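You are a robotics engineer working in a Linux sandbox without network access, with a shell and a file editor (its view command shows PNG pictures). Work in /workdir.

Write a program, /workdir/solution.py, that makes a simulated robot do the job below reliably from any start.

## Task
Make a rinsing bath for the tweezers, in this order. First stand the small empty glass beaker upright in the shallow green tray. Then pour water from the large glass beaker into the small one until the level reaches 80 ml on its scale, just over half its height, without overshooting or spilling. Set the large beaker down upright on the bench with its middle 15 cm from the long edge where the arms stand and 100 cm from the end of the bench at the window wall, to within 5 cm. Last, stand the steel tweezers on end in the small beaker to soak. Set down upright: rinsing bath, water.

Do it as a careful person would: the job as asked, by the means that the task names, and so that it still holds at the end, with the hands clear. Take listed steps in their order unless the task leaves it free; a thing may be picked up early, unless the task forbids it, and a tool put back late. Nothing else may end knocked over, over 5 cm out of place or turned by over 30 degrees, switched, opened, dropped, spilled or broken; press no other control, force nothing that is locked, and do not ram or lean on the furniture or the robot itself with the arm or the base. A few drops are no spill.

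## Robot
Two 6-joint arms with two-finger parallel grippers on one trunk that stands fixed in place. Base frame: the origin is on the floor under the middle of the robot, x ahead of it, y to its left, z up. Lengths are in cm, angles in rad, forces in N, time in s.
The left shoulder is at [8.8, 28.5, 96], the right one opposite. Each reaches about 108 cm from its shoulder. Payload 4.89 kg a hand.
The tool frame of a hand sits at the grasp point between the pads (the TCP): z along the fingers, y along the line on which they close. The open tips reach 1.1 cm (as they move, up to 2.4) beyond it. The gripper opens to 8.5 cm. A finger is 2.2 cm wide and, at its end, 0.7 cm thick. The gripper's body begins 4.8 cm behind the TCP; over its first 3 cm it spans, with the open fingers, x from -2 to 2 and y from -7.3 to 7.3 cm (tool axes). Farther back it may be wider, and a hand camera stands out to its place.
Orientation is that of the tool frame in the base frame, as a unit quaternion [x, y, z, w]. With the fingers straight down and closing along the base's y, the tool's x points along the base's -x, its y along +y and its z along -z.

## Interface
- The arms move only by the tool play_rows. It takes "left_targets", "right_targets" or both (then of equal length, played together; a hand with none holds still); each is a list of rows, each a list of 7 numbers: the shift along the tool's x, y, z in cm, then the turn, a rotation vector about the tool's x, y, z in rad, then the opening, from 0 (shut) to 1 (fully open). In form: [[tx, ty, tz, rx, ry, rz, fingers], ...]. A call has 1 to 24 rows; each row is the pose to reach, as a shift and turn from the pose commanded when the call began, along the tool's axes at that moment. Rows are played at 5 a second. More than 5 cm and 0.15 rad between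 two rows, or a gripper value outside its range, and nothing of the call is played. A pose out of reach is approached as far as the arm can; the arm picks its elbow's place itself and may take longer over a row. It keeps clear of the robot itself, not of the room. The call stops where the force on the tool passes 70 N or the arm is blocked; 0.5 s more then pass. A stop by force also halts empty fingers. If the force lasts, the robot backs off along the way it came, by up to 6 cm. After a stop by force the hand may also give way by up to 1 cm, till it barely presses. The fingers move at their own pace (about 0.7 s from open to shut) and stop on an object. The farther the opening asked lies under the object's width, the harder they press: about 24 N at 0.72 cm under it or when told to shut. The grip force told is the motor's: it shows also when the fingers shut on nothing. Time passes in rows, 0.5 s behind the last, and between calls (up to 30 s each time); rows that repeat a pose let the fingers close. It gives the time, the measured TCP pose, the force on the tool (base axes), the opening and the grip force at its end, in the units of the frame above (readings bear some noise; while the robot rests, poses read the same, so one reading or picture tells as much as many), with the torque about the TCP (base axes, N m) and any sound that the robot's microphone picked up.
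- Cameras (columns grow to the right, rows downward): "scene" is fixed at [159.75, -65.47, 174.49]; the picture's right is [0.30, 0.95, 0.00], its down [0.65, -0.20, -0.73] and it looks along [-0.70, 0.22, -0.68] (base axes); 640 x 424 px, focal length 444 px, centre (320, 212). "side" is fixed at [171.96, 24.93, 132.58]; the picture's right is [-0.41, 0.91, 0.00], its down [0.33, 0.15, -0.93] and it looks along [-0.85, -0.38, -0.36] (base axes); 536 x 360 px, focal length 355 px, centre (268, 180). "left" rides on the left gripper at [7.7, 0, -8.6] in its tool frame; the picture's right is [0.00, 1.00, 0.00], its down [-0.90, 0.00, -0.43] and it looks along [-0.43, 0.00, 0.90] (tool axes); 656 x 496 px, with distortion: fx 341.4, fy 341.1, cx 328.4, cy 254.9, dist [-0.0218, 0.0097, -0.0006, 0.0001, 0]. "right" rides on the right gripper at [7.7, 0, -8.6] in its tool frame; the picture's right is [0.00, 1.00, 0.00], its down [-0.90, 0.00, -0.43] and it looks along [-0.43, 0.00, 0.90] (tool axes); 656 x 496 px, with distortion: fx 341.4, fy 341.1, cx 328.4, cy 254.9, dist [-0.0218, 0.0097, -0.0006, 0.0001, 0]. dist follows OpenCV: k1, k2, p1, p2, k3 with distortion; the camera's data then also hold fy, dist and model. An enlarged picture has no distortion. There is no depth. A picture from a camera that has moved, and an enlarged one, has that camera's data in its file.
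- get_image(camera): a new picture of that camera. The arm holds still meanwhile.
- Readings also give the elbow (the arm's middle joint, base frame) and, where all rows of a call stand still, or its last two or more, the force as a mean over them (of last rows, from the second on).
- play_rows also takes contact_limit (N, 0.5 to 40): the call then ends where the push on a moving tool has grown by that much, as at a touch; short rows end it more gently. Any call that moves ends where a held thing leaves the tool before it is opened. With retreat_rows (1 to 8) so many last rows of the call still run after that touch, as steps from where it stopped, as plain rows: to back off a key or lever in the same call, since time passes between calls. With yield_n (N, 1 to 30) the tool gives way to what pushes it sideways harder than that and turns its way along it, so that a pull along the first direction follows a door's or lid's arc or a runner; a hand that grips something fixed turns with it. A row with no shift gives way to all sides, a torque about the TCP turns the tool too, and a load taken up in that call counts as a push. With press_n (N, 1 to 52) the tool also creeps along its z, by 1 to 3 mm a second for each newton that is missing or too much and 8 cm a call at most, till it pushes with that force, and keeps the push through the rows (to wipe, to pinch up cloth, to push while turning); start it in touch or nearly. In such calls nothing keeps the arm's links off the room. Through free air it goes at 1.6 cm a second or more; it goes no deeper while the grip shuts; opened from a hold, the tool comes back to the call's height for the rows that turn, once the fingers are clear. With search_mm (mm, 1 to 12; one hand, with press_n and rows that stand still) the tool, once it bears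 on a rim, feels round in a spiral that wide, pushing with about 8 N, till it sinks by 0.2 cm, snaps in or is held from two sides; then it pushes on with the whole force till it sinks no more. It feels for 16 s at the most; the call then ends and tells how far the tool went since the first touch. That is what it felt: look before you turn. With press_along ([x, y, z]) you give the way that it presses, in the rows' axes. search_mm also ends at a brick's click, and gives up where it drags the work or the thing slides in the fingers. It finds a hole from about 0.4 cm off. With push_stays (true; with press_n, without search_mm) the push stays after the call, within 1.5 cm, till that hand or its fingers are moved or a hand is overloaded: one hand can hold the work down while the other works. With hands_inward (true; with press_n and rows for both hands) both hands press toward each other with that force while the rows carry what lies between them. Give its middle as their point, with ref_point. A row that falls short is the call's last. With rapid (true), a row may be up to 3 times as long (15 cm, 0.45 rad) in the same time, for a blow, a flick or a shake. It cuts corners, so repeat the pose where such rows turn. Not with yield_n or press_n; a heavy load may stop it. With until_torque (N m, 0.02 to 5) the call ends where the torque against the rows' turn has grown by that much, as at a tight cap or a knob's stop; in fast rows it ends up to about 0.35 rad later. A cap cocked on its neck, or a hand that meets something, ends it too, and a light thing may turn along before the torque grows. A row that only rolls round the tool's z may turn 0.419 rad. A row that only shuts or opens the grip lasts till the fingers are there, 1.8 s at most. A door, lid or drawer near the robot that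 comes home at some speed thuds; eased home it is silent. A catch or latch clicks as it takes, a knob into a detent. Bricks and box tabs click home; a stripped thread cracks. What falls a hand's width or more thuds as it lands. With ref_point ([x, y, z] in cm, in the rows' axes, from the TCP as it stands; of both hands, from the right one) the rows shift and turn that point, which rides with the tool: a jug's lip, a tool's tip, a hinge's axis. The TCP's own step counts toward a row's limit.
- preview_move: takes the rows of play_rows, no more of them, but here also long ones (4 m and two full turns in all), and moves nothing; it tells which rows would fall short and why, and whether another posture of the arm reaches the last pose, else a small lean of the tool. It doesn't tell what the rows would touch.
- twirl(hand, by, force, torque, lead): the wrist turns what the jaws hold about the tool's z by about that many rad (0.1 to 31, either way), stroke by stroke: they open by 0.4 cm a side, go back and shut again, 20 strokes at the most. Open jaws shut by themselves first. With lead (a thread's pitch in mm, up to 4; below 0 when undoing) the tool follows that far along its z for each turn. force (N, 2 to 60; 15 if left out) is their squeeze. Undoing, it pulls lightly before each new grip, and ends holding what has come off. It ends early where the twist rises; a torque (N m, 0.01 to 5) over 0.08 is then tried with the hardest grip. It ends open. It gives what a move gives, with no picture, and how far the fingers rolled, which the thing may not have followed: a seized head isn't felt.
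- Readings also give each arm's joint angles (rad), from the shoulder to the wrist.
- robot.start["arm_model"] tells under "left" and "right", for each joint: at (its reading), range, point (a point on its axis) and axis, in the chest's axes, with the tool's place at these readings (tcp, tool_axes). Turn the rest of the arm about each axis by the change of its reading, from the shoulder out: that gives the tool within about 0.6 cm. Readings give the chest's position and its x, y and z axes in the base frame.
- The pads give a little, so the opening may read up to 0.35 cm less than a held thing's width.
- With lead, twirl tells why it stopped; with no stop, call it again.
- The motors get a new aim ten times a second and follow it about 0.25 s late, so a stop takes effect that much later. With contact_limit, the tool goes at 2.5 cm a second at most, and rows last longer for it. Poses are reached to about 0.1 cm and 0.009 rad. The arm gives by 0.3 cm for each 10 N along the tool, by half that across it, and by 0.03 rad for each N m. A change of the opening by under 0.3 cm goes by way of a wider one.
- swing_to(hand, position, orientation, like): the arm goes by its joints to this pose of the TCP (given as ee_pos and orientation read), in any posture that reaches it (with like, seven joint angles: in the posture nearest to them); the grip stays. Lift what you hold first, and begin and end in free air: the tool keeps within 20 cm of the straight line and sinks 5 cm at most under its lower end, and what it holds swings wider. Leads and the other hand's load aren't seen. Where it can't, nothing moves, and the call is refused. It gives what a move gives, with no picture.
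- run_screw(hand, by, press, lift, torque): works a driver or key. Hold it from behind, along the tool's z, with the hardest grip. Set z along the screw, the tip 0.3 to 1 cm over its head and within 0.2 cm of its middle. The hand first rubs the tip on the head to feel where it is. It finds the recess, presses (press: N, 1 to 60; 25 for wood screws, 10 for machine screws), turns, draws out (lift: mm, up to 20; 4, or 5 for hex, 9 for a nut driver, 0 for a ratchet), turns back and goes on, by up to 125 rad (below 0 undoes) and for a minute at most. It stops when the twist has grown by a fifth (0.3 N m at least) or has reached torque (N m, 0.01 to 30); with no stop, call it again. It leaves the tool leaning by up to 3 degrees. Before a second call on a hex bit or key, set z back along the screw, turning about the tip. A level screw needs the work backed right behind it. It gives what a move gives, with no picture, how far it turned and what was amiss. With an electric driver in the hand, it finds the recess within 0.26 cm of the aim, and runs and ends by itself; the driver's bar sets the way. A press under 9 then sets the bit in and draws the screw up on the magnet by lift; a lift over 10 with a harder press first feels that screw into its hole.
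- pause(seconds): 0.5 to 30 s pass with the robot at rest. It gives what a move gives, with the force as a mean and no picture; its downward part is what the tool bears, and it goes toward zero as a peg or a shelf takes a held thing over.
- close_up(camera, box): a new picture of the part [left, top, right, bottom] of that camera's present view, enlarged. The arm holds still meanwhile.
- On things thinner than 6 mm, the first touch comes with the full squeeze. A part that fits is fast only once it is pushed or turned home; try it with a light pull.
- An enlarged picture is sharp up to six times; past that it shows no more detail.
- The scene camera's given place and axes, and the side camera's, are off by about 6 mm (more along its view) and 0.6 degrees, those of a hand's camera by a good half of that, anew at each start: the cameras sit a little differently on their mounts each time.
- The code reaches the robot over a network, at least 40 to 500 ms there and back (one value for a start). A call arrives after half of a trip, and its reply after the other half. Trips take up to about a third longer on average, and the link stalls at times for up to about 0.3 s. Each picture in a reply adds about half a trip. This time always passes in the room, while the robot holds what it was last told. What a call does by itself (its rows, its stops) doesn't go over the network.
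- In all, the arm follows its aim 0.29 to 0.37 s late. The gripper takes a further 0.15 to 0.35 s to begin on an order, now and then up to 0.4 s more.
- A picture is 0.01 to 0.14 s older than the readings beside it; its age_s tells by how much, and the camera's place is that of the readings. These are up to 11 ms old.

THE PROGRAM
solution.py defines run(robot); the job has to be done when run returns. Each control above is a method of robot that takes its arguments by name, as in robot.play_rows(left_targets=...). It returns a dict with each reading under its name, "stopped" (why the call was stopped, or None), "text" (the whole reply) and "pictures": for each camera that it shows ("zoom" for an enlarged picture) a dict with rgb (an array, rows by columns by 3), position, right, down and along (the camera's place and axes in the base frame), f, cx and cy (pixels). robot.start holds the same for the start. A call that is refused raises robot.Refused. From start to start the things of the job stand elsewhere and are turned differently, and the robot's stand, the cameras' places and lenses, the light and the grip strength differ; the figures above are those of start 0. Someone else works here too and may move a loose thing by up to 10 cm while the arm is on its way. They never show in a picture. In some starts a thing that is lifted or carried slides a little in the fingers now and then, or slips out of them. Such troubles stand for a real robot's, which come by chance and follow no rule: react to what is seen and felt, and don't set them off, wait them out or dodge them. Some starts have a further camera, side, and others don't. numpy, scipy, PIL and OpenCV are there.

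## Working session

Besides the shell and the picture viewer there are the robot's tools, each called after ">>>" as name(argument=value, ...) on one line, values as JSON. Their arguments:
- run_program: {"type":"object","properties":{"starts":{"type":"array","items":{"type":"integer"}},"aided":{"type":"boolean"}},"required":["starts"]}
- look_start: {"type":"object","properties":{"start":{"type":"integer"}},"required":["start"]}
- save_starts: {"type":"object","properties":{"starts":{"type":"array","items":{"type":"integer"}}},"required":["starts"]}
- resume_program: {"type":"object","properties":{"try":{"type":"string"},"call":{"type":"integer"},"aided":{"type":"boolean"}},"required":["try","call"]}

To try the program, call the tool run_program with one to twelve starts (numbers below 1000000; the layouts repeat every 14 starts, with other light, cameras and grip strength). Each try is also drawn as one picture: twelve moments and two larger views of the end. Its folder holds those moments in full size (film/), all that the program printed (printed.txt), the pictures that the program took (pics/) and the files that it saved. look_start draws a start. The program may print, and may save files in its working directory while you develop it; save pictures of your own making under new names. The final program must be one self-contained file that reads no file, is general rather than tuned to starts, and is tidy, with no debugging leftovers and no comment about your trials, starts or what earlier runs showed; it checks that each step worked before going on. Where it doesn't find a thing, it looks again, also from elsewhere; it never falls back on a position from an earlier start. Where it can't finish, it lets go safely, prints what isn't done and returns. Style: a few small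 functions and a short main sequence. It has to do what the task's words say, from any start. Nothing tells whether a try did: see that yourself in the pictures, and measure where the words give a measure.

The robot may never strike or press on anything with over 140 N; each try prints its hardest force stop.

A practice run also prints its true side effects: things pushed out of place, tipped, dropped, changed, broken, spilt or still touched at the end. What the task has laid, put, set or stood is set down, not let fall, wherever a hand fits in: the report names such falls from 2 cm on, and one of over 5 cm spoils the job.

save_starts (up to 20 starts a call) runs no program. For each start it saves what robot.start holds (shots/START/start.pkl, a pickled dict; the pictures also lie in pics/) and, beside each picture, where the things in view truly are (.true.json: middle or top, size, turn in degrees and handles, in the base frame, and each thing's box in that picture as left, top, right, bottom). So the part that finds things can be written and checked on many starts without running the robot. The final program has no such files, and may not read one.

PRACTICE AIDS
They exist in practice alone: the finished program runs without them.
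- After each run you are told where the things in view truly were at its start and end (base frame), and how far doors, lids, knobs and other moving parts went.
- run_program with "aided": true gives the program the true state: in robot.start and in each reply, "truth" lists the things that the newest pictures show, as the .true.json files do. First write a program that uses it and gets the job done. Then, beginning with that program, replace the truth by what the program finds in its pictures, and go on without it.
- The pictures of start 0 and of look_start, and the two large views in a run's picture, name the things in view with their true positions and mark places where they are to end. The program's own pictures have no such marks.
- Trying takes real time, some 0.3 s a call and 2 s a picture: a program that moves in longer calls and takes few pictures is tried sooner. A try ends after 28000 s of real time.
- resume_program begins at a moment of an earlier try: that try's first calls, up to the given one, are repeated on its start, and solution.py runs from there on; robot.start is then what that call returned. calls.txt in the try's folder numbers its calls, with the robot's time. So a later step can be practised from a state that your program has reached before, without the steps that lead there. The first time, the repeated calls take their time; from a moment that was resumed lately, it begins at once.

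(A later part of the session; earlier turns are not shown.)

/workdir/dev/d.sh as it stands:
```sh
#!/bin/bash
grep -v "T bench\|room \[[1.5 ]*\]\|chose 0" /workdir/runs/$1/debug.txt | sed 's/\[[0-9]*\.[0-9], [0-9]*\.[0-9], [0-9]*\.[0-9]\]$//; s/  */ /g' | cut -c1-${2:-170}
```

>>> run_program(starts=[25,27,18,19,10,17,21,22,20,14], aided=true)

```text
start 25: the program ran to its end; ended at 294 s after 193 calls; force stops 0; side effects: none; picture: runs/011_start25/film.png
truly, at the start (base frame, cm): small rinsing beaker middle [32.1, 19.6, 78.5], turned -1.0 degrees; good cell tray top [41.2, -6.5, 75.2], turned 54.0 degrees; water beaker middle [36.0, 10.3, 79.7], turned 131.0 degrees; bench back strip top [41.0, -60.0, 75.0], turned 90.0 degrees; steel tweezers middle [41.3, -54.9, 75.4], turned -72.0 degrees; sliding cell contact middle [66.2, 20.3, 78.5], slid to 0.0 (shut 0.0, open 1.5); load test key middle [70.2, 19.0, 77.8], slid to -0.0 (shut 0.0, open 0.3); lithium cell middle [68.0, 28.2, 76.3], turned 180.0 degrees; lithium cell middle [68.0, 30.8, 76.3], turned 180.0 degrees; lithium cell middle [68.0, 33.4, 76.3], turned 180.0 degrees; blue sponge bowl middle [55.2, 32.0, 78.4], turned 90.0 degrees; lithium cell middle [68.0, 36.0, 76.3], turned -180.0 degrees; untested cell tray middle [68.0, 36.0, 76.1], turned 90.0 degrees; lithium cell middle [68.0, 38.6, 76.3], turned -180.0 degrees; cell tester middle [68.2, 15.7, 77.1], turned 90.0 degrees; lithium cell middle [68.0, 41.2, 76.3], turned 180.0 degrees
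truly, at the end (base frame, cm): small rinsing beaker middle [40.9, -6.6, 78.9], turned -30.0 degrees; good cell tray top [41.2, -6.5, 75.2], turned 54.0 degrees; water beaker middle [43.0, -25.2, 79.7], turned -93.0 degrees; bench back strip top [41.0, -60.0, 75.0], turned 90.0 degrees; steel tweezers middle [41.5, -5.8, 80.8], turned 42.0 degrees; mint pen cup middle [59.5, -50.5, 79.6], turned 90.0 degrees; blue sponge bowl middle [55.2, 32.0, 78.4], turned 90.0 degrees; sponge middle [42.0, 37.0, 76.6]; glue gun middle [65.7, -66.7, 76.3], turned 82.0 degrees; glue gun trigger middle [65.6, -66.2, 76.3], turned to -0.0 degrees (shut 0.0, open 20.0); aluminium heat sink middle [59.5, -39.5, 76.4], turned 102.0 degrees; small glue bottle cap middle [67.5, -90.2, 82.7], turned 90.0 degrees; screw tin middle [72.2, -81.4, 76.5], turned 94.0 degrees
truly, parts that move: sliding cell contact slides from 0 (shut) to 15 (open) mm: 0 at the start, 0 to 0 on the way, 0 at the end; load test key slides from 0 (shut) to 3 (open) mm: -0 at the start, -0 to -0 on the way, -0 at the end; tweezers leg turns from 0 (shut) to 5 (open) degrees: -0 at the start, -0 to 2.7 on the way, -0 at the end; glue gun trigger turns from 0 (shut) to 20 (open) degrees: -0 at the start, -0 to -0 on the way, -0 at the end; power strip switch turns from -12 (shut) to 12 (open) degrees: 12 at the start, 12 to 12 on the way, 12 at the end
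The level stands at 78 ml.
The rinsing bath is made.

start 27: the program ran to its end; ended at 543 s after 384 calls; force stops 0; side effects: none; picture: runs/011_start27/film.png
truly, at the start (base frame, cm): small rinsing beaker middle [43.1, 19.9, 78.5], turned -11.0 degrees; good cell tray top [42.7, -12.7, 75.2], turned -73.0 degrees; water beaker middle [43.0, 8.9, 79.7], turned 82.0 degrees; bench back strip top [46.0, -65.0, 75.0], turned 90.0 degrees; steel tweezers middle [43.8, -38.7, 75.4], turned 162.0 degrees; blue sponge bowl middle [60.2, 27.0, 78.4], turned 90.0 degrees; sponge middle [47.0, 32.0, 76.6]; sliding cell contact middle [71.2, 15.3, 78.5], slid to 0.0 (shut 0.0, open 1.5); lithium cell middle [73.0, 25.8, 76.3], turned 180.0 degrees; lithium cell middle [73.0, 28.4, 76.3], turned 180.0 degrees; lithium cell middle [73.0, 23.2, 76.3], turned 180.0 degrees; lithium cell middle [73.0, 31.0, 76.3], turned -180.0 degrees; lithium cell middle [73.0, 33.6, 76.3], turned -180.0 degrees; untested cell tray middle [73.0, 31.0, 76.1], turned 90.0 degrees; lithium cell middle [73.0, 36.2, 76.3], turned 180.0 degrees; load test key middle [75.2, 14.0, 77.8], slid to -0.0 (shut 0.0, open 0.3)
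truly, at the end (base frame, cm): small rinsing beaker middle [42.6, -12.6, 78.9], turned -41.0 degrees; good cell tray top [42.7, -12.7, 75.2], turned -73.0 degrees; water beaker middle [48.0, -29.9, 79.7], turned -117.0 degrees; bench back strip top [46.0, -65.0, 75.0], turned 90.0 degrees; steel tweezers middle [43.2, -11.8, 80.8], turned 40.0 degrees; tweezers leg middle [44.0, -11.7, 81.8], turned to -0.0 degrees (shut 0.0, open 5.0); good cell tray middle [42.7, -12.7, 76.3], turned -73.0 degrees; bench rag middle [45.7, 51.3, 75.3], its own corners [[52.6, 43.8, 75.3], [53.0, 57.8, 75.3], [39.1, 58.5, 75.5], [38.7, 44.6, 75.3]], 100% lying open; sponge middle [47.0, 32.0, 76.6]; power strip switch middle [75.5, -10.0, 78.5], turned to 12.0 degrees (shut -12.0, open 12.0); blue sponge bowl middle [60.2, 27.0, 78.4], turned 90.0 degrees; iron plug middle [75.5, -29.5, 79.6], turned 90.0 degrees; aluminium heat sink middle [64.5, -44.5, 76.4], turned 102.0 degrees; lithium cell middle [73.0, 38.8, 76.3], turned -180.0 degrees; lithium cell middle [73.0, 36.2, 76.3], turned 180.0 degrees; lithium cell middle [73.0, 33.6, 76.3], turned -180.0 degrees
truly, parts that move: sliding cell contact slides from 0 (shut) to 15 (open) mm: 0 at the start, 0 to 0 on the way, 0 at the end; load test key slides from 0 (shut) to 3 (open) mm: -0 at the start, -0 to -0 on the way, -0 at the end; tweezers leg turns from 0 (shut) to 5 (open) degrees: -0 at the start, -0 to 4.8 on the way, -0 at the end; glue gun trigger turns from 0 (shut) to 20 (open) degrees: -0 at the start, -0 to -0 on the way, -0 at the end; power strip switch turns from -12 (shut) to 12 (open) degrees: 12 at the start, 12 to 12 on the way, 12 at the end
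The level stands at 79 ml.
Trying to stand the tweezers in the bath: the right hand fell short of its aim.
Trying to stand the tweezers in the bath: the right hand fell short of its aim.
Backing off: the right hand fell short of its aim.
Backing off: the right hand fell short of its aim.
Trying to stand the tweezers in the bath: the tweezers are not in sight.
Backing off: the right hand fell short of its aim.
Backing off: the right hand fell short of its aim.
Trying to stand the tweezers in the bath: the tweezers are not in sight.
Backing off: the right hand fell short of its aim.
Trying to stand the tweezers in the bath: the small beaker is not where it was seen.
Trying to stand the tweezers in the bath: the right hand fell short of its aim.
Backing off: the right hand fell short of its aim.
Backing off: the right hand fell short of its aim.
Not done: stand the tweezers in the bath.

start 18: the program ran to its end; ended at 305 s after 189 calls; force stops 0; side effects: none; picture: runs/011_start18/film.png
truly, at the start (base frame, cm): small rinsing beaker middle [50.0, 15.2, 78.5], turned 177.0 degrees; good cell tray top [40.8, -6.1, 75.2], turned 108.0 degrees; water beaker middle [42.1, 6.1, 79.7], turned 7.0 degrees; bench back strip top [46.0, -60.0, 75.0], turned 90.0 degrees; steel tweezers middle [46.6, -51.6, 75.4], turned 27.0 degrees; sliding cell contact middle [71.2, 20.3, 78.5], slid to 0.0 (shut 0.0, open 1.5); blue sponge bowl middle [60.2, 32.0, 78.4], turned 90.0 degrees; load test key middle [75.2, 19.0, 77.8], slid to -0.0 (shut 0.0, open 0.3); cell tester middle [73.2, 15.7, 77.1], turned 90.0 degrees; lithium cell middle [73.0, 28.2, 76.3], turned 180.0 degrees; lithium cell middle [73.0, 30.8, 76.3], turned 180.0 degrees; lithium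 cell middle [73.0, 33.4, 76.3], turned 180.0 degrees; lithium cell middle [73.0, 36.0, 76.3], turned -180.0 degrees; untested cell tray middle [73.0, 36.0, 76.1], turned 90.0 degrees; sponge middle [47.0, 37.0, 76.6]; lithium cell middle [73.0, 38.6, 76.3], turned -180.0 degrees
truly, at the end (base frame, cm): small rinsing beaker middle [40.8, -6.1, 78.9], turned 177.0 degrees; good cell tray top [40.8, -6.1, 75.2], turned 108.0 degrees; water beaker middle [48.0, -24.6, 79.7], turned -93.0 degrees; bench back strip top [46.0, -60.0, 75.0], turned 90.0 degrees; steel tweezers middle [41.1, -5.3, 80.8], turned 42.0 degrees; sponge middle [47.0, 37.0, 76.6]; mint pen cup middle [64.5, -50.5, 79.6], turned 90.0 degrees; blue sponge bowl middle [60.2, 32.0, 78.4], turned 90.0 degrees; glue gun middle [70.7, -66.7, 76.3], turned 82.0 degrees; glue gun trigger middle [70.6, -66.2, 76.3], turned to -0.0 degrees (shut 0.0, open 20.0); lithium cell middle [73.0, 36.0, 76.3], turned -180.0 degrees; untested cell tray middle [73.0, 36.0, 76.1], turned 90.0 degrees; lithium cell middle [73.0, 33.4, 76.3], turned 180.0 degrees; lithium cell middle [73.0, 30.8, 76.3], turned 180.0 degrees; aluminium heat sink middle [64.5, -39.5, 76.4], turned 102.0 degrees; lithium cell middle [73.0, 28.2, 76.3], turned 180.0 degrees
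truly, parts that move: sliding cell contact slides from 0 (shut) to 15 (open) mm: 0 at the start, 0 to 0 on the way, 0 at the end; load test key slides from 0 (shut) to 3 (open) mm: -0 at the start, -0 to -0 on the way, -0 at the end; tweezers leg turns from 0 (shut) to 5 (open) degrees: -0 at the start, -0 to 0.5 on the way, -0 at the end; glue gun trigger turns from 0 (shut) to 20 (open) degrees: -0 at the start, -0 to -0 on the way, -0 at the end; power strip switch turns from -12 (shut) to 12 (open) degrees: 12 at the start, 12 to 12 on the way, 12 at the end
The level stands at 79 ml.
The rinsing bath is made.

start 19: the program ran to its end; ended at 319 s after 196 calls; force stops 0; side effects: none; picture: runs/011_start19/film.png
truly, at the start (base frame, cm): small rinsing beaker middle [42.1, 18.3, 78.5], turned -105.0 degrees; good cell tray top [50.4, -7.5, 75.2], turned -62.0 degrees; water beaker middle [52.7, 12.1, 79.7], turned 2.0 degrees; bench back strip top [51.0, -65.0, 75.0], turned 90.0 degrees; steel tweezers middle [45.4, -61.4, 75.4], turned -77.0 degrees; blue sponge bowl middle [65.2, 27.0, 78.4], turned 90.0 degrees; sponge middle [52.0, 32.0, 76.6]; sliding cell contact middle [76.2, 15.3, 78.5], slid to 0.0 (shut 0.0, open 1.5); load test key middle [80.2, 14.0, 77.8], slid to -0.0 (shut 0.0, open 0.3); lithium cell middle [78.0, 23.2, 76.3], turned 180.0 degrees; good cell tray middle [50.4, -7.5, 76.3], turned -62.0 degrees; cell tester middle [78.2, 10.7, 77.1], turned 90.0 degrees; lithium cell middle [78.0, 25.8, 76.3], turned 180.0 degrees; lithium cell middle [78.0, 28.4, 76.3], turned 180.0 degrees; lithium cell middle [78.0, 31.0, 76.3], turned -180.0 degrees; untested cell tray middle [78.0, 31.0, 76.1], turned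 90.0 degrees
truly, at the end (base frame, cm): small rinsing beaker middle [50.2, -7.3, 78.9], turned -105.0 degrees; good cell tray top [50.4, -7.5, 75.2], turned -62.0 degrees; water beaker middle [52.8, -29.9, 79.7], turned -116.0 degrees; bench back strip top [51.0, -65.0, 75.0], turned 90.0 degrees; steel tweezers middle [50.6, -6.4, 80.8], turned 41.0 degrees; bench rag middle [50.7, 51.3, 75.3], its own corners [[57.6, 43.8, 75.3], [58.0, 57.8, 75.3], [44.1, 58.5, 75.5], [43.7, 44.6, 75.3]], 100% lying open; sponge middle [52.0, 32.0, 76.6]; mint pen cup middle [69.5, -55.5, 79.6], turned 90.0 degrees; blue sponge bowl middle [65.2, 27.0, 78.4], turned 90.0 degrees; glue gun middle [75.7, -71.7, 76.3], turned 82.0 degrees; aluminium heat sink middle [69.5, -44.5, 76.4], turned 102.0 degrees; glue gun trigger middle [75.6, -71.2, 76.3], turned to -0.0 degrees (shut 0.0, open 20.0); lithium cell middle [78.0, 38.8, 76.3], turned -180.0 degrees; lithium cell middle [78.0, 36.2, 76.3], turned 180.0 degrees; lithium cell middle [78.0, 33.6, 76.3], turned -180.0 degrees; lithium cell middle [78.0, 31.0, 76.3], turned -180.0 degrees
truly, parts that move: sliding cell contact slides from 0 (shut) to 15 (open) mm: 0 at the start, 0 to 0 on the way, 0 at the end; load test key slides from 0 (shut) to 3 (open) mm: -0 at the start, -0 to -0 on the way, -0 at the end; tweezers leg turns from 0 (shut) to 5 (open) degrees: -0 at the start, -0 to 1.4 on the way, -0 at the end; glue gun trigger turns from 0 (shut) to 20 (open) degrees: -0 at the start, -0 to -0 on the way, -0 at the end; power strip switch turns from -12 (shut) to 12 (open) degrees: 12 at the start, 12 to 12 on the way, 12 at the end
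The level stands at 79 ml.
The rinsing bath is made.

start 10: the program ran to its end; ended at 300 s after 192 calls; force stops 0; side effects: none; picture: runs/011_start10/film.png
truly, at the start (base frame, cm): small rinsing beaker middle [43.1, 23.5, 78.5], turned 45.0 degrees; good cell tray top [43.8, -4.7, 75.2], turned 34.0 degrees; water beaker middle [46.9, 10.8, 79.7], turned -148.0 degrees; bench back strip top [51.0, -60.0, 75.0], turned 90.0 degrees; steel tweezers middle [61.9, -35.3, 75.4], turned 101.0 degrees; blue sponge bowl middle [65.2, 32.0, 78.4], turned 90.0 degrees; sponge middle [52.0, 37.0, 76.6]; lithium cell middle [78.0, 38.6, 76.3], turned -180.0 degrees; lithium cell middle [78.0, 36.0, 76.3], turned -180.0 degrees; lithium cell middle [78.0, 41.2, 76.3], turned 180.0 degrees; lithium cell middle [78.0, 33.4, 76.3], turned 180.0 degrees; lithium cell middle [78.0, 43.8, 76.3], turned -180.0 degrees; untested cell tray middle [78.0, 36.0, 76.1], turned 90.0 degrees; lithium cell middle [78.0, 30.8, 76.3], turned 180.0 degrees; lithium cell middle [78.0, 28.2, 76.3], turned 180.0 degrees; sliding cell contact middle [76.2, 20.3, 78.5], slid to 0.0 (shut 0.0, open 1.5)
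truly, at the end (base frame, cm): small rinsing beaker middle [43.7, -4.8, 78.9], turned 44.0 degrees; good cell tray top [43.8, -4.7, 75.2], turned 34.0 degrees; water beaker middle [53.0, -25.0, 79.7], turned -98.0 degrees; bench back strip top [51.0, -60.0, 75.0], turned 90.0 degrees; steel tweezers middle [44.4, -3.9, 80.8], turned 31.0 degrees; sponge middle [52.0, 37.0, 76.6]; bench rag middle [50.7, 56.3, 75.3], its own corners [[57.6, 48.8, 75.3], [58.0, 62.8, 75.3], [44.1, 63.5, 75.5], [43.7, 49.6, 75.3]], 100% lying open; blue sponge bowl middle [65.2, 32.0, 78.4], turned 90.0 degrees; mint pen cup middle [69.5, -50.5, 79.6], turned 90.0 degrees; glue gun middle [75.7, -66.7, 76.3], turned 82.0 degrees; glue gun trigger middle [75.6, -66.2, 76.3], turned to -0.0 degrees (shut 0.0, open 20.0); lithium cell middle [78.0, 43.8, 76.3], turned -180.0 degrees; lithium cell middle [78.0, 41.2, 76.3], turned 180.0 degrees; lithium cell middle [78.0, 38.6, 76.3], turned -180.0 degrees; lithium cell middle [78.0, 36.0, 76.3], turned -180.0 degrees; untested cell tray middle [78.0, 36.0, 76.1], turned 90.0 degrees
truly, parts that move: sliding cell contact slides from 0 (shut) to 15 (open) mm: 0 at the start, 0 to 0 on the way, 0 at the end; tweezers leg turns from 0 (shut) to 5 (open) degrees: -0 at the start, -0 to 4.8 on the way, -0 at the end; power strip switch turns from -12 (shut) to 12 (open) degrees: 12 at the start, 12 to 12 on the way, 12 at the end; glue gun trigger turns from 0 (shut) to 20 (open) degrees: -0 at the start, -0 to -0 on the way, -0 at the end; load test key slides from 0 (shut) to 3 (open) mm: -0 at the start, -0 to -0 on the way, -0 at the end
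The level stands at 81 ml.
The rinsing bath is made.

start 17: the program ran to its end; ended at 285 s after 188 calls; force stops 0; side effects: none; picture: runs/011_start17/film.png
truly, at the start (base frame, cm): small rinsing beaker middle [47.4, 20.8, 78.5], turned -84.0 degrees; good cell tray top [59.0, -10.9, 75.2], turned -27.0 degrees; water beaker middle [58.4, 16.9, 79.7], turned -162.0 degrees; bench back strip top [51.0, -60.0, 75.0], turned 90.0 degrees; steel tweezers middle [46.2, -53.4, 75.4], turned 25.0 degrees; blue sponge bowl middle [65.2, 32.0, 78.4], turned 90.0 degrees; sponge middle [52.0, 37.0, 76.6]; sliding cell contact middle [76.2, 20.3, 78.5], slid to 0.0 (shut 0.0, open 1.5); good cell tray middle [59.0, -10.9, 76.3], turned -27.0 degrees; lithium cell middle [78.0, 28.2, 76.3], turned 180.0 degrees; lithium cell middle [78.0, 30.8, 76.3], turned 180.0 degrees; lithium cell middle [78.0, 33.4, 76.3], turned 180.0 degrees; load test key middle [80.2, 19.0, 77.8], slid to -0.0 (shut 0.0, open 0.3); lithium cell middle [78.0, 36.0, 76.3], turned -180.0 degrees; cell tester middle [78.2, 15.7, 77.1], turned 90.0 degrees; untested cell tray middle [78.0, 36.0, 76.1], turned 90.0 degrees
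truly, at the end (base frame, cm): small rinsing beaker middle [58.9, -10.7, 78.9], turned -84.0 degrees; good cell tray top [59.0, -10.9, 75.2], turned -27.0 degrees; water beaker middle [53.0, -25.0, 79.7], turned -105.0 degrees; bench back strip top [51.0, -60.0, 75.0], turned 90.0 degrees; steel tweezers middle [59.3, -10.0, 80.8], turned 45.0 degrees; sponge middle [52.0, 37.0, 76.6]; bench rag middle [50.7, 56.3, 75.3], its own corners [[57.6, 48.8, 75.3], [58.0, 62.8, 75.3], [44.1, 63.5, 75.5], [43.7, 49.6, 75.3]], 100% lying open; blue sponge bowl middle [65.2, 32.0, 78.4], turned 90.0 degrees; mint pen cup middle [69.5, -50.5, 79.6], turned 90.0 degrees; glue gun middle [75.7, -66.7, 76.3], turned 82.0 degrees; glue gun trigger middle [75.6, -66.2, 76.3], turned to -0.0 degrees (shut 0.0, open 20.0); lithium cell middle [78.0, 43.8, 76.3], turned -180.0 degrees; lithium cell middle [78.0, 41.2, 76.3], turned 180.0 degrees; lithium cell middle [78.0, 38.6, 76.3], turned -180.0 degrees; lithium cell middle [78.0, 36.0, 76.3], turned -180.0 degrees; untested cell tray middle [78.0, 36.0, 76.1], turned 90.0 degrees
truly, parts that move: sliding cell contact slides from 0 (shut) to 15 (open) mm: 0 at the start, 0 to 0 on the way, 0 at the end; load test key slides from 0 (shut) to 3 (open) mm: -0 at the start, -0 to -0 on the way, -0 at the end; tweezers leg turns from 0 (shut) to 5 (open) degrees: -0 at the start, -0 to 3.6 on the way, -0 at the end; glue gun trigger turns from 0 (shut) to 20 (open) degrees: -0 at the start, -0 to -0 on the way, -0 at the end; power strip switch turns from -12 (shut) to 12 (open) degrees: 12 at the start, 12 to 12 on the way, 12 at the end
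The level stands at 79 ml.
The rinsing bath is made.

start 21: the program ran to its end; ended at 324 s after 226 calls; force stops 0; side effects: none; picture: runs/011_start21/film.png
truly, at the start (base frame, cm): small rinsing beaker middle [35.0, 21.5, 78.5], turned 55.0 degrees; good cell tray top [51.3, -5.8, 75.2], turned 133.0 degrees; water beaker middle [53.4, 13.9, 79.7], turned 70.0 degrees; bench back strip top [41.0, -60.0, 75.0], turned 90.0 degrees; steel tweezers middle [43.2, -48.4, 75.4], turned 72.0 degrees; sliding cell contact middle [66.2, 20.3, 78.5], slid to 0.0 (shut 0.0, open 1.5); load test key middle [70.2, 19.0, 77.8], slid to -0.0 (shut 0.0, open 0.3); blue sponge bowl middle [55.2, 32.0, 78.4], turned 90.0 degrees; lithium cell middle [68.0, 28.2, 76.3], turned 180.0 degrees; cell tester middle [68.2, 15.7, 77.1], turned 90.0 degrees; lithium cell middle [68.0, 30.8, 76.3], turned 180.0 degrees; lithium cell middle [68.0, 33.4, 76.3], turned 180.0 degrees; iron plug middle [70.5, -24.5, 79.6], turned 90.0 degrees; lithium cell middle [68.0, 36.0, 76.3], turned -180.0 degrees; untested cell tray middle [68.0, 36.0, 76.1], turned 90.0 degrees; lithium cell middle [68.0, 38.6, 76.3], turned -180.0 degrees
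truly, at the end (base frame, cm): small rinsing beaker middle [51.2, -6.0, 78.9], turned 55.0 degrees; good cell tray top [51.3, -5.8, 75.2], turned 133.0 degrees; water beaker middle [43.0, -24.6, 79.7], turned -75.0 degrees; bench back strip top [41.0, -60.0, 75.0], turned 90.0 degrees; steel tweezers middle [51.8, -5.1, 80.8], turned 42.0 degrees; mint pen cup middle [59.5, -50.5, 79.6], turned 90.0 degrees; blue sponge bowl middle [55.2, 32.0, 78.4], turned 90.0 degrees; sponge middle [42.0, 37.0, 76.6]; glue gun middle [65.7, -66.7, 76.3], turned 82.0 degrees; glue gun trigger middle [65.6, -66.2, 76.3], turned to -0.0 degrees (shut 0.0, open 20.0); lithium cell middle [68.0, 43.8, 76.3], turned -180.0 degrees; lithium cell middle [68.0, 41.2, 76.3], turned 180.0 degrees; lithium cell middle [68.0, 38.6, 76.3], turned -180.0 degrees; bench rag middle [40.7, 56.3, 75.3], its own corners [[47.6, 48.8, 75.3], [48.0, 62.8, 75.3], [34.1, 63.5, 75.5], [33.7, 49.6, 75.3]], 100% lying open; lithium cell middle [68.0, 36.0, 76.3], turned -180.0 degrees; untested cell tray middle [68.0, 36.0, 76.1], turned 90.0 degrees
truly, parts that move: sliding cell contact slides from 0 (shut) to 15 (open) mm: 0 at the start, 0 to 0 on the way, 0 at the end; load test key slides from 0 (shut) to 3 (open) mm: -0 at the start, -0 to -0 on the way, -0 at the end; power strip switch turns from -12 (shut) to 12 (open) degrees: 12 at the start, 12 to 12 on the way, 12 at the end; tweezers leg turns from 0 (shut) to 5 (open) degrees: -0 at the start, -0 to 3 on the way, -0 at the end; glue gun trigger turns from 0 (shut) to 20 (open) degrees: -0 at the start, -0 to -0 on the way, -0 at the end
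The level stands at 79 ml.
Trying to stand the tweezers in the bath: the tweezers are not in sight.
The rinsing bath is made.

start 22: the program ran to its end; ended at 348 s after 227 calls; force stops 0; side effects: none; picture: runs/011_start22/film.png
truly, at the start (base frame, cm): small rinsing beaker middle [39.7, 25.3, 78.5], turned 29.0 degrees; good cell tray top [41.6, -1.4, 75.2], turned -57.0 degrees; water beaker middle [54.8, 17.8, 79.7], turned 74.0 degrees; bench back strip top [46.0, -60.0, 75.0], turned 90.0 degrees; steel tweezers middle [39.7, -43.6, 75.4], turned -61.0 degrees; blue sponge bowl middle [60.2, 32.0, 78.4], turned 90.0 degrees; iron plug middle [75.5, -24.5, 79.6], turned 90.0 degrees; sponge middle [47.0, 37.0, 76.6]; aluminium heat sink middle [64.5, -39.5, 76.4], turned 102.0 degrees; sliding cell contact middle [71.2, 20.3, 78.5], slid to 0.0 (shut 0.0, open 1.5); lithium cell middle [73.0, 30.8, 76.3], turned 180.0 degrees; lithium cell middle [73.0, 28.2, 76.3], turned 180.0 degrees; lithium cell middle [73.0, 33.4, 76.3], turned 180.0 degrees; power strip switch middle [75.5, -5.0, 78.5], turned to 12.0 degrees (shut -12.0, open 12.0); lithium cell middle [73.0, 36.0, 76.3], turned -180.0 degrees; lithium cell middle [73.0, 38.6, 76.3], turned -180.0 degrees
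truly, at the end (base frame, cm): small rinsing beaker middle [41.3, -1.5, 78.9], turned 30.0 degrees; good cell tray top [41.6, -1.4, 75.2], turned -57.0 degrees; water beaker middle [48.1, -24.9, 79.7], turned -86.0 degrees; bench back strip top [46.0, -60.0, 75.0], turned 90.0 degrees; steel tweezers middle [41.8, -0.6, 80.8], turned 44.0 degrees; sponge middle [47.0, 37.0, 76.6]; blue sponge bowl middle [60.2, 32.0, 78.4], turned 90.0 degrees; mint pen cup middle [64.5, -50.5, 79.6], turned 90.0 degrees; bench rag middle [45.7, 56.3, 75.3], its own corners [[52.6, 48.8, 75.3], [53.0, 62.8, 75.3], [39.1, 63.5, 75.5], [38.7, 49.6, 75.3]], 100% lying open; glue gun middle [70.7, -66.7, 76.3], turned 82.0 degrees; glue gun trigger middle [70.6, -66.2, 76.3], turned to -0.0 degrees (shut 0.0, open 20.0); lithium cell middle [73.0, 43.8, 76.3], turned -180.0 degrees; lithium cell middle [73.0, 41.2, 76.3], turned 180.0 degrees; lithium cell middle [73.0, 38.6, 76.3], turned -180.0 degrees; lithium cell middle [73.0, 36.0, 76.3], turned -180.0 degrees; untested cell tray middle [73.0, 36.0, 76.1], turned 90.0 degrees
truly, parts that move: sliding cell contact slides from 0 (shut) to 15 (open) mm: 0 at the start, 0 to 0 on the way, 0 at the end; power strip switch turns from -12 (shut) to 12 (open) degrees: 12 at the start, 12 to 12 on the way, 12 at the end; tweezers leg turns from 0 (shut) to 5 (open) degrees: -0 at the start, -0 to 2.2 on the way, -0 at the end; glue gun trigger turns from 0 (shut) to 20 (open) degrees: -0 at the start, -0 to -0 on the way, -0 at the end; load test key slides from 0 (shut) to 3 (open) mm: -0 at the start, -0 to -0 on the way, -0 at the end
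The level stands at 79 ml.
Trying to stand the tweezers in the bath: the tweezers are not in sight.
The rinsing bath is made.

start 20: the program ran to its end; ended at 768 s after 447 calls; force stops 0; side effects: none; picture: runs/011_start20/film.png
truly, at the start (base frame, cm): small rinsing beaker middle [35.8, 21.1, 78.5], turned -97.0 degrees; good cell tray top [37.7, -14.5, 75.2], turned 18.0 degrees; water beaker middle [46.1, 13.2, 79.7], turned 90.0 degrees; bench back strip top [46.0, -65.0, 75.0], turned 90.0 degrees; steel tweezers middle [38.3, -51.9, 75.4], turned 29.0 degrees; blue sponge bowl middle [60.2, 27.0, 78.4], turned 90.0 degrees; sliding cell contact middle [71.2, 15.3, 78.5], slid to 0.0 (shut 0.0, open 1.5); lithium cell middle [73.0, 23.2, 76.3], turned 180.0 degrees; lithium cell middle [73.0, 25.8, 76.3], turned 180.0 degrees; sponge middle [47.0, 32.0, 76.6]; load test key middle [75.2, 14.0, 77.8], slid to -0.0 (shut 0.0, open 0.3); lithium cell middle [73.0, 28.4, 76.3], turned 180.0 degrees; lithium cell middle [73.0, 31.0, 76.3], turned -180.0 degrees; untested cell tray middle [73.0, 31.0, 76.1], turned 90.0 degrees; lithium cell middle [73.0, 33.6, 76.3], turned -180.0 degrees; cell tester middle [73.2, 10.7, 77.1], turned 90.0 degrees
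truly, at the end (base frame, cm): small rinsing beaker middle [37.4, -14.5, 78.9], turned -97.0 degrees; good cell tray top [37.7, -14.5, 75.2], turned 18.0 degrees; water beaker middle [48.0, -29.9, 79.7], turned -117.0 degrees; bench back strip top [46.0, -65.0, 75.0], turned 90.0 degrees; steel tweezers middle [38.3, -51.9, 75.4], turned 23.0 degrees; mint pen cup middle [64.5, -55.5, 79.6], turned 90.0 degrees; bench rag middle [45.7, 51.3, 75.3], its own corners [[52.6, 43.8, 75.3], [53.0, 57.8, 75.3], [39.1, 58.5, 75.5], [38.7, 44.6, 75.3]], 100% lying open; sponge middle [47.0, 32.0, 76.6]; blue sponge bowl middle [60.2, 27.0, 78.4], turned 90.0 degrees; tweezers leg middle [39.6, -51.8, 75.4], turned to -0.0 degrees (shut 0.0, open 5.0); glue gun middle [70.7, -71.7, 76.3], turned 82.0 degrees; glue gun trigger middle [70.6, -71.2, 76.3], turned to -0.0 degrees (shut 0.0, open 20.0); aluminium heat sink middle [64.5, -44.5, 76.4], turned 102.0 degrees; lithium cell middle [73.0, 38.8, 76.3], turned -180.0 degrees; lithium cell middle [73.0, 36.2, 76.3], turned 180.0 degrees; lithium cell middle [73.0, 33.6, 76.3], turned -180.0 degrees
truly, parts that move: sliding cell contact slides from 0 (shut) to 15 (open) mm: 0 at the start, 0 to 0 on the way, 0 at the end; load test key slides from 0 (shut) to 3 (open) mm: -0 at the start, -0 to -0 on the way, -0 at the end; power strip switch turns from -12 (shut) to 12 (open) degrees: 12 at the start, 12 to 12 on the way, 12 at the end; tweezers leg turns from 0 (shut) to 5 (open) degrees: -0 at the start, -0 to 2.9 on the way, -0 at the end; glue gun trigger turns from 0 (shut) to 20 (open) degrees: -0 at the start, -0 to -0 on the way, -0 at the end
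The level stands at 81 ml.
Trying to stand the tweezers in the bath: the right hand fell short of its aim.
Trying to stand the tweezers in the bath: the right hand fell short of its aim.
Trying to stand the tweezers in the bath: the right hand fell short of its aim.
Trying to stand the tweezers in the bath: the right hand fell short of its aim.
Trying to stand the tweezers in the bath: the small beaker is not where it was seen.
Trying to stand the tweezers in the bath: the right hand fell short of its aim.
Not done: stand the tweezers in the bath.

start 14: the program ran to its end; ended at 287 s after 199 calls; force stops 0; side effects: none; picture: runs/011_start14/film.png
truly, at the start (base frame, cm): small rinsing beaker middle [72.1, 36.2, 78.5], turned -121.0 degrees; good cell tray top [75.4, 1.9, 75.2], turned -168.0 degrees; water beaker middle [87.8, 20.9, 79.7], turned -86.0 degrees; bench back strip top [76.0, -50.0, 75.0], turned 90.0 degrees; steel tweezers middle [65.0, -39.6, 75.4], turned 77.0 degrees; sponge middle [77.0, 47.0, 76.6]; tweezers leg middle [65.7, -38.5, 75.4], turned to -0.0 degrees (shut 0.0, open 5.0)
truly, at the end (base frame, cm): small rinsing beaker middle [75.4, 1.9, 78.9], turned -121.0 degrees; good cell tray top [75.4, 1.9, 75.2], turned -168.0 degrees; water beaker middle [78.2, -14.9, 79.7], turned -152.0 degrees; bench back strip top [76.0, -50.0, 75.0], turned 90.0 degrees; steel tweezers middle [75.6, 3.0, 80.7], turned 48.0 degrees; sponge middle [77.0, 47.0, 76.6]
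truly, parts that move: tweezers leg turns from 0 (shut) to 5 (open) degrees: -0 at the start, -0 to 2 on the way, -0 at the end; glue gun trigger turns from 0 (shut) to 20 (open) degrees: -0 at the start, -0 to -0 on the way, -0 at the end; sliding cell contact slides from 0 (shut) to 15 (open) mm: 0 at the start, 0 to 0 on the way, 0 at the end; load test key slides from 0 (shut) to 3 (open) mm: -0 at the start, -0 to -0 on the way, -0 at the end; power strip switch turns from -12 (shut) to 12 (open) degrees: 12 at the start, 12 to 12 on the way, 12 at the end
The level stands at 79 ml.
The rinsing bath is made.
```

```bash
cd /workdir && for s in 27 20; do echo == $s; dev/d.sh 011_start$s 210 | sed 's/row [0-9, ]*(/(/; s/out of reach, approached as far as the arm can//' | awk '/ tweezers \[/{f=1} f' | grep -v "T water\|measure\|tray" | head -48; done
```

```text
== 27
161 228.9 tweezers [ 43.8 -38.2] 160.0 0.65
162 228.9 preview right hand would fall short: (row 18: the arm would meet the robot's body; short by 0.4 cm and 0.0 rad; another posture of the ar
163 228.9 preview right hand would fall short: (row 20: the arm would meet the robot's body; short by 1.8 cm and 0.0 rad; another posture of the arm reache
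164 228.9 preview right hand would fall short: (row 22: the arm would meet the robot's body; short by 1.7 cm and 0.0 rad; no clear posture reaches the last pose fr
165 228.9 preview right hand would fall short: (row 23: the arm would meet the robot's body; short by 2.8 cm and 0.0 rad; no clear posture reaches the last pose from h
166 228.9 chose 2
169 234.6 tweezers [ 43.85 -38.35] 162.0 0.78
171 239.9 tweezers [ 43.85 -38.35] 162.0 0.78
172 241.4 text right hand : (row 2: joint 6 at its end (1 is at the shoulder); short by 0.5 cm and 0.017 rad)
172 241.4 SETBACK the right hand fell short of its aim
202 275.2 tweezers [ 43.8 -38.2] 160.0 0.64
203 275.2 preview right hand would fall short: (row 18: the arm would meet the robot's body; short by 0.4 cm and 0.0 rad; another posture of the ar
204 275.2 preview right hand would fall short: (row 20: the arm would meet the robot's body; short by 1.9 cm and 0.0 rad; another posture of the arm reache
205 275.2 preview right hand would fall short: (row 22: the arm would meet the robot's body; short by 1.7 cm and 0.0 rad; no clear posture reaches the last pose fr
206 275.2 preview right hand would fall short: (row 23: the arm would meet the robot's body; short by 2.8 cm and 0.0 rad; no clear posture reaches the last pose from h
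207 275.2 chose 2
210 280.7 tweezers [ 43.9 -38.4] 162.0 0.78
212 286.0 tweezers [ 43.85 -38.35] 162.0 0.78
213 287.9 text right hand : (row 4: joint 6 at its end (1 is at the shoulder); short by 0.5 cm and 0.017 rad)
214 292.5 stopped stopped in (right hand): the force on the tool changed by as much as was asked; the
214 292.5 touch -0.21
216 296.4 T steel [ 44. -38.3 75.4 164. ]
216 296.4 pinch 0.35
217 298.1 text right hand : (row 5: joint 6 at its end (1 is at the shoulder); short by 2.4 cm and 0.017 rad)
217 298.1 T steel [ 43.9 -38.3 80.8 164. ] ('r', 77.8)
217 298.1 SETBACK the right hand fell short of its aim
220 301.0 T steel [ 43.8 -38.4 91. 164. ] ('r', 83.2)
221 307.4 T steel [ 43.8 -38.3 79.2 164. ] ('r', 93.4)
222 309.4 T steel [ 43.9 -38.4 76.6 164. ] ('r', 81.6)
223 311.2 text right hand : (row 1: joint 6 at its end (1 is at the shoulder); short by 0.3 cm and 0.017 rad)
225 311.2 preview right hand would fall short: (row 24: joint 6 at its end (1 is at the shoulder); short by 0.3 cm and 0.017 rad; another posture of the arm reaches the la
226 311.2 preview right hand would fall short: (row 24: joint 6 at its end (1 is at the shoulder); short by 1.0 cm and 0.0 rad; another posture of the arm reaches the last
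227 314.8 T steel [ 43.9 -38.3 91.2 164. ] ('r', 78.9)
228 320.5 T steel [ 43.8 -38.3 79.4 164. ] ('r', 93.6)
229 321.4 text right hand : (row 1: joint 6 at its end (1 is at the shoulder); short by 0.5 cm and 0.017 rad)
246 340.2 T steel [ 43.8 -38.3 91.2 164. ] ('r', 81.8)
247 345.0 T steel [ 40.9 -50.9 103. 23. ] ('r', 93.5)
251 348.9 T steel [ 50.4 -56.5 102.9 102. ] ('r', 105.7)
252 348.9 tweezers [ 67.8 -41.8] 100.0 0.41
252 348.9 SETBACK the tweezers are not in sight
255 354.5 T steel [ 43.9 -38.4 91.2 164. ] ('r', 105.6)
256 360.2 T steel [ 43.9 -38.4 79.4 164. ] ('r', 93.6)
257 361.1 text right hand : (row 1: joint 6 at its end (1 is at the shoulder); short by 0.5 cm and 0.017 rad)
260 364.2 T steel [ 43.9 -38.4 91. 164. ] ('r', 81.8)
261 370.6 T steel [ 43.9 -38.4 79.2 164. ] ('r', 93.5)
262 372.4 text right hand : (row 1: joint 6 at its end (1 is at the shoulder); short by 0.6 cm and 0.017 rad)
280 393.1 T steel [ 43.9 -38.2 90.9 164. ] ('r', 81.5)
281 398.7 T steel [ 42. -57.1 103.1 -33. ] ('r', 93.3)
== 20
157 260.0 tweezers [ 38.55 -52.15] 28.0 0.79
161 264.5 tweezers [ 37.75 -52.55] 29.0 0.72
163 270.1 tweezers [ 38.5 -52.15] 29.0 0.75
165 276.5 stopped stopped in (right hand): the force on the tool changed by as much as was asked; the
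165 276.5 touch -0.2
167 279.9 pinch 0.36
168 283.3 T steel [ 38.3 -52. 91.1 30. ] ('r', 77.8)
171 286.6 T steel [ 38.3 -52. 96.3 30. ] ('r', 93.5)
172 291.4 T steel [ 38. -13.4 93.6 41. ] ('r', 98.7)
176 296.3 bath [ 0.3 -0.2] 0.69
177 299.1 T steel [ 38. -13.3 90.5 43. ] ('r', 98.8)
178 299.1 hold right [-0. -0.3 -0.85] 0.0 0.41 unmoved 0.4 gap 0.36
179 301.9 T steel [ 38.1 -13.3 90.5 45. ] ('r', 95.7)
180 304.1 text right hand : (row 6: the arm would meet the robot's body; short by 0.3 cm and 0.0 rad)
180 304.1 T steel [ 38.1 -13.4 88.7 43. ] ('r', 95.7)
180 304.1 SETBACK the right hand fell short of its aim
184 314.5 T steel [ 38.4 -51.9 91. 28. ] ('r', 93.8)
185 320.3 T steel [ 38.3 -52. 79.2 28. ] ('r', 93.4)
186 322.3 T steel [ 38.3 -51.9 76.6 28. ] ('r', 81.6)
187 324.9 stopped stopped in (right hand): the force on the tool changed by as much as was asked; the 
187 324.9 T steel [ 38.3 -52. 75.4 29. ] ('r', 79.0)
216 362.5 tweezers [ 38.55 -52.15] 28.0 0.8
220 366.9 tweezers [ 37.8 -52.5] 28.0 0.73
222 372.5 tweezers [ 38.55 -52.15] 28.0 0.75
224 378.7 stopped stopped in (right hand): the force on the tool changed by as much as was asked; the
224 378.7 touch -0.22
226 382.7 pinch 0.37
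227 386.3 T steel [ 38.4 -52. 91.2 29. ] ('r', 77.7)
230 389.5 T steel [ 38.4 -52. 96.4 29. ] ('r', 93.5)
231 394.3 T steel [ 38.3 -13.8 93.6 45. ] ('r', 98.7)
235 399.1 bath [0.05 0.2 ] 0.69
236 401.9 T steel [ 38.2 -13.7 90.5 46. ] ('r', 98.8)
237 401.9 hold right [-0.15 0.15 -0.1 ] 0.0 0.4 unmoved 0.4 gap 0.37
239 407.1 text right hand : (row 7: the arm would meet the robot's body; short by 0.7 cm and 0.0 rad)
239 407.1 T steel [ 38.2 -13.7 88.6 47. ] ('r', 95.7)
239 407.1 SETBACK the right hand fell short of its aim
243 417.4 T steel [ 38.2 -52. 91.3 28. ] ('r', 93.8)
244 423.3 T steel [ 38.3 -52. 79.6 28. ] ('r', 93.7)
245 425.5 T steel [ 38.3 -52. 76.7 28. ] ('r', 82.0)
246 428.2 stopped stopped in (right hand): the force on the tool changed by as much as was asked; the 
246 428.2 T steel [ 38.3 -51.9 75.4 28. ] ('r', 79.0)
275 466.0 tweezers [ 38.4 -52.15] 28.0 0.73
279 471.3 tweezers [ 38.4 -52.15] 27.0 0.71
281 476.9 tweezers [ 38.45 -52.15] 26.0 0.72
283 483.3 stopped stopped in (right hand): the force on the tool changed by as much as was asked; the
283 483.3 touch -0.23
285 487.3 pinch 0.35
286 490.7 T steel [ 38.2 -52.1 91.1 27. ] ('r', 77.7)
```

```bash
cd /workdir && for s in 21 22; do echo == $s; grep -B6 -A3 "SETBACK" runs/011_start$s/debug.txt | cut -c1-110; done; grep -H "portion\|SLID\|near\|blocked\|refused" runs/011_start*/debug.txt | sed 's/runs.011_//; s/.debug.txt//; s/  */ /g' | grep -v "near left 3\|near left 4" | cut -c1-100 | head -70
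```

```text
== 21
154  223.8 room [1.5 1.5 1.5 1.5]
155  223.8 chose 0
158  227.1 tweezers [ 43.5 -48.4] 72.0 0.76
159  232.2    T steel [ 42.7 -54.2  75.4  84. ]
160  232.2    T steel [ 42.6 -55.1  75.4  87. ]
160  232.2 tweezers [ 42.55 -53.3 ] 78.0 0.24
160  232.2 SETBACK the tweezers are not in sight
168  242.6 room [1.5 1.5 1.5 1.5 1.5]
169  242.6 chose 0
173  248.2 room [1.5 1.5 1.5 1.5 1.5]
== 22
153  234.2 tweezers [ 39.6 -43.7] 300.0 0.76
153  234.2 room [1.5 1.5 1.5 1.5]
154  234.2 chose 0
157  239.8 tweezers [ 39.55 -43.8 ] 299.0 0.79
158  245.1    T steel [ 40.8 -50.1  75.4 -73. ]
159  245.1 tweezers [ 40.1 -47.8] 293.0 0.17
159  245.1 SETBACK the tweezers are not in sight
167  255.7 room [1.5 1.5 1.5 1.5 1.5]
168  255.7 chose 0
171  259.7 room [1.5 1.5 1.5 1.5 1.5]
start10:114 165.8 portion 66.87 67.0 68.5 168.51
start10:123 180.3 portion 68.91 80.5 81.25 168.51
start14:118 160.2 portion 67.11 67.0 65.75 167.06
start14:127 174.4 portion 69.72 80.5 78.75 167.06
start17:114 161.7 portion 66.87 67.0 74.5 168.51
start17:123 175.8 portion 67.68 80.5 79.0 168.51
start17:136 198.0 hold left [ 0.15 0. -0.55] -0.57 0.83 unmoved 0.62 SLID gap 6.76
start18:115 175.5 portion 66.13 67.0 63.0 172.87
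start18:124 190.3 portion 69.29 80.5 79.25 172.87
start19:115 177.4 portion 65.53 67.0 59.0 176.5
start19:124 192.0 portion 69.51 80.5 79.25 176.5
start20:116 187.5 portion 66.25 67.0 65.0 172.14
start20:125 203.5 portion 69.01 80.5 81.0 172.14
start21:115 162.4 portion 66.13 67.0 58.0 172.87
start21:124 176.0 portion 70.32 80.5 79.5 172.87
start22:114 169.2 portion 66.74 67.0 66.0 169.24
start22:123 183.5 portion 69.29 80.5 79.25 169.24
start25:117 163.3 portion 66.62 67.0 66.0 169.96
start25:126 177.1 portion 69.17 80.5 78.5 169.96
start27:119 164.1 portion 66.5 67.0 65.0 170.69
start27:128 177.9 portion 69.25 80.5 79.0 170.69
```

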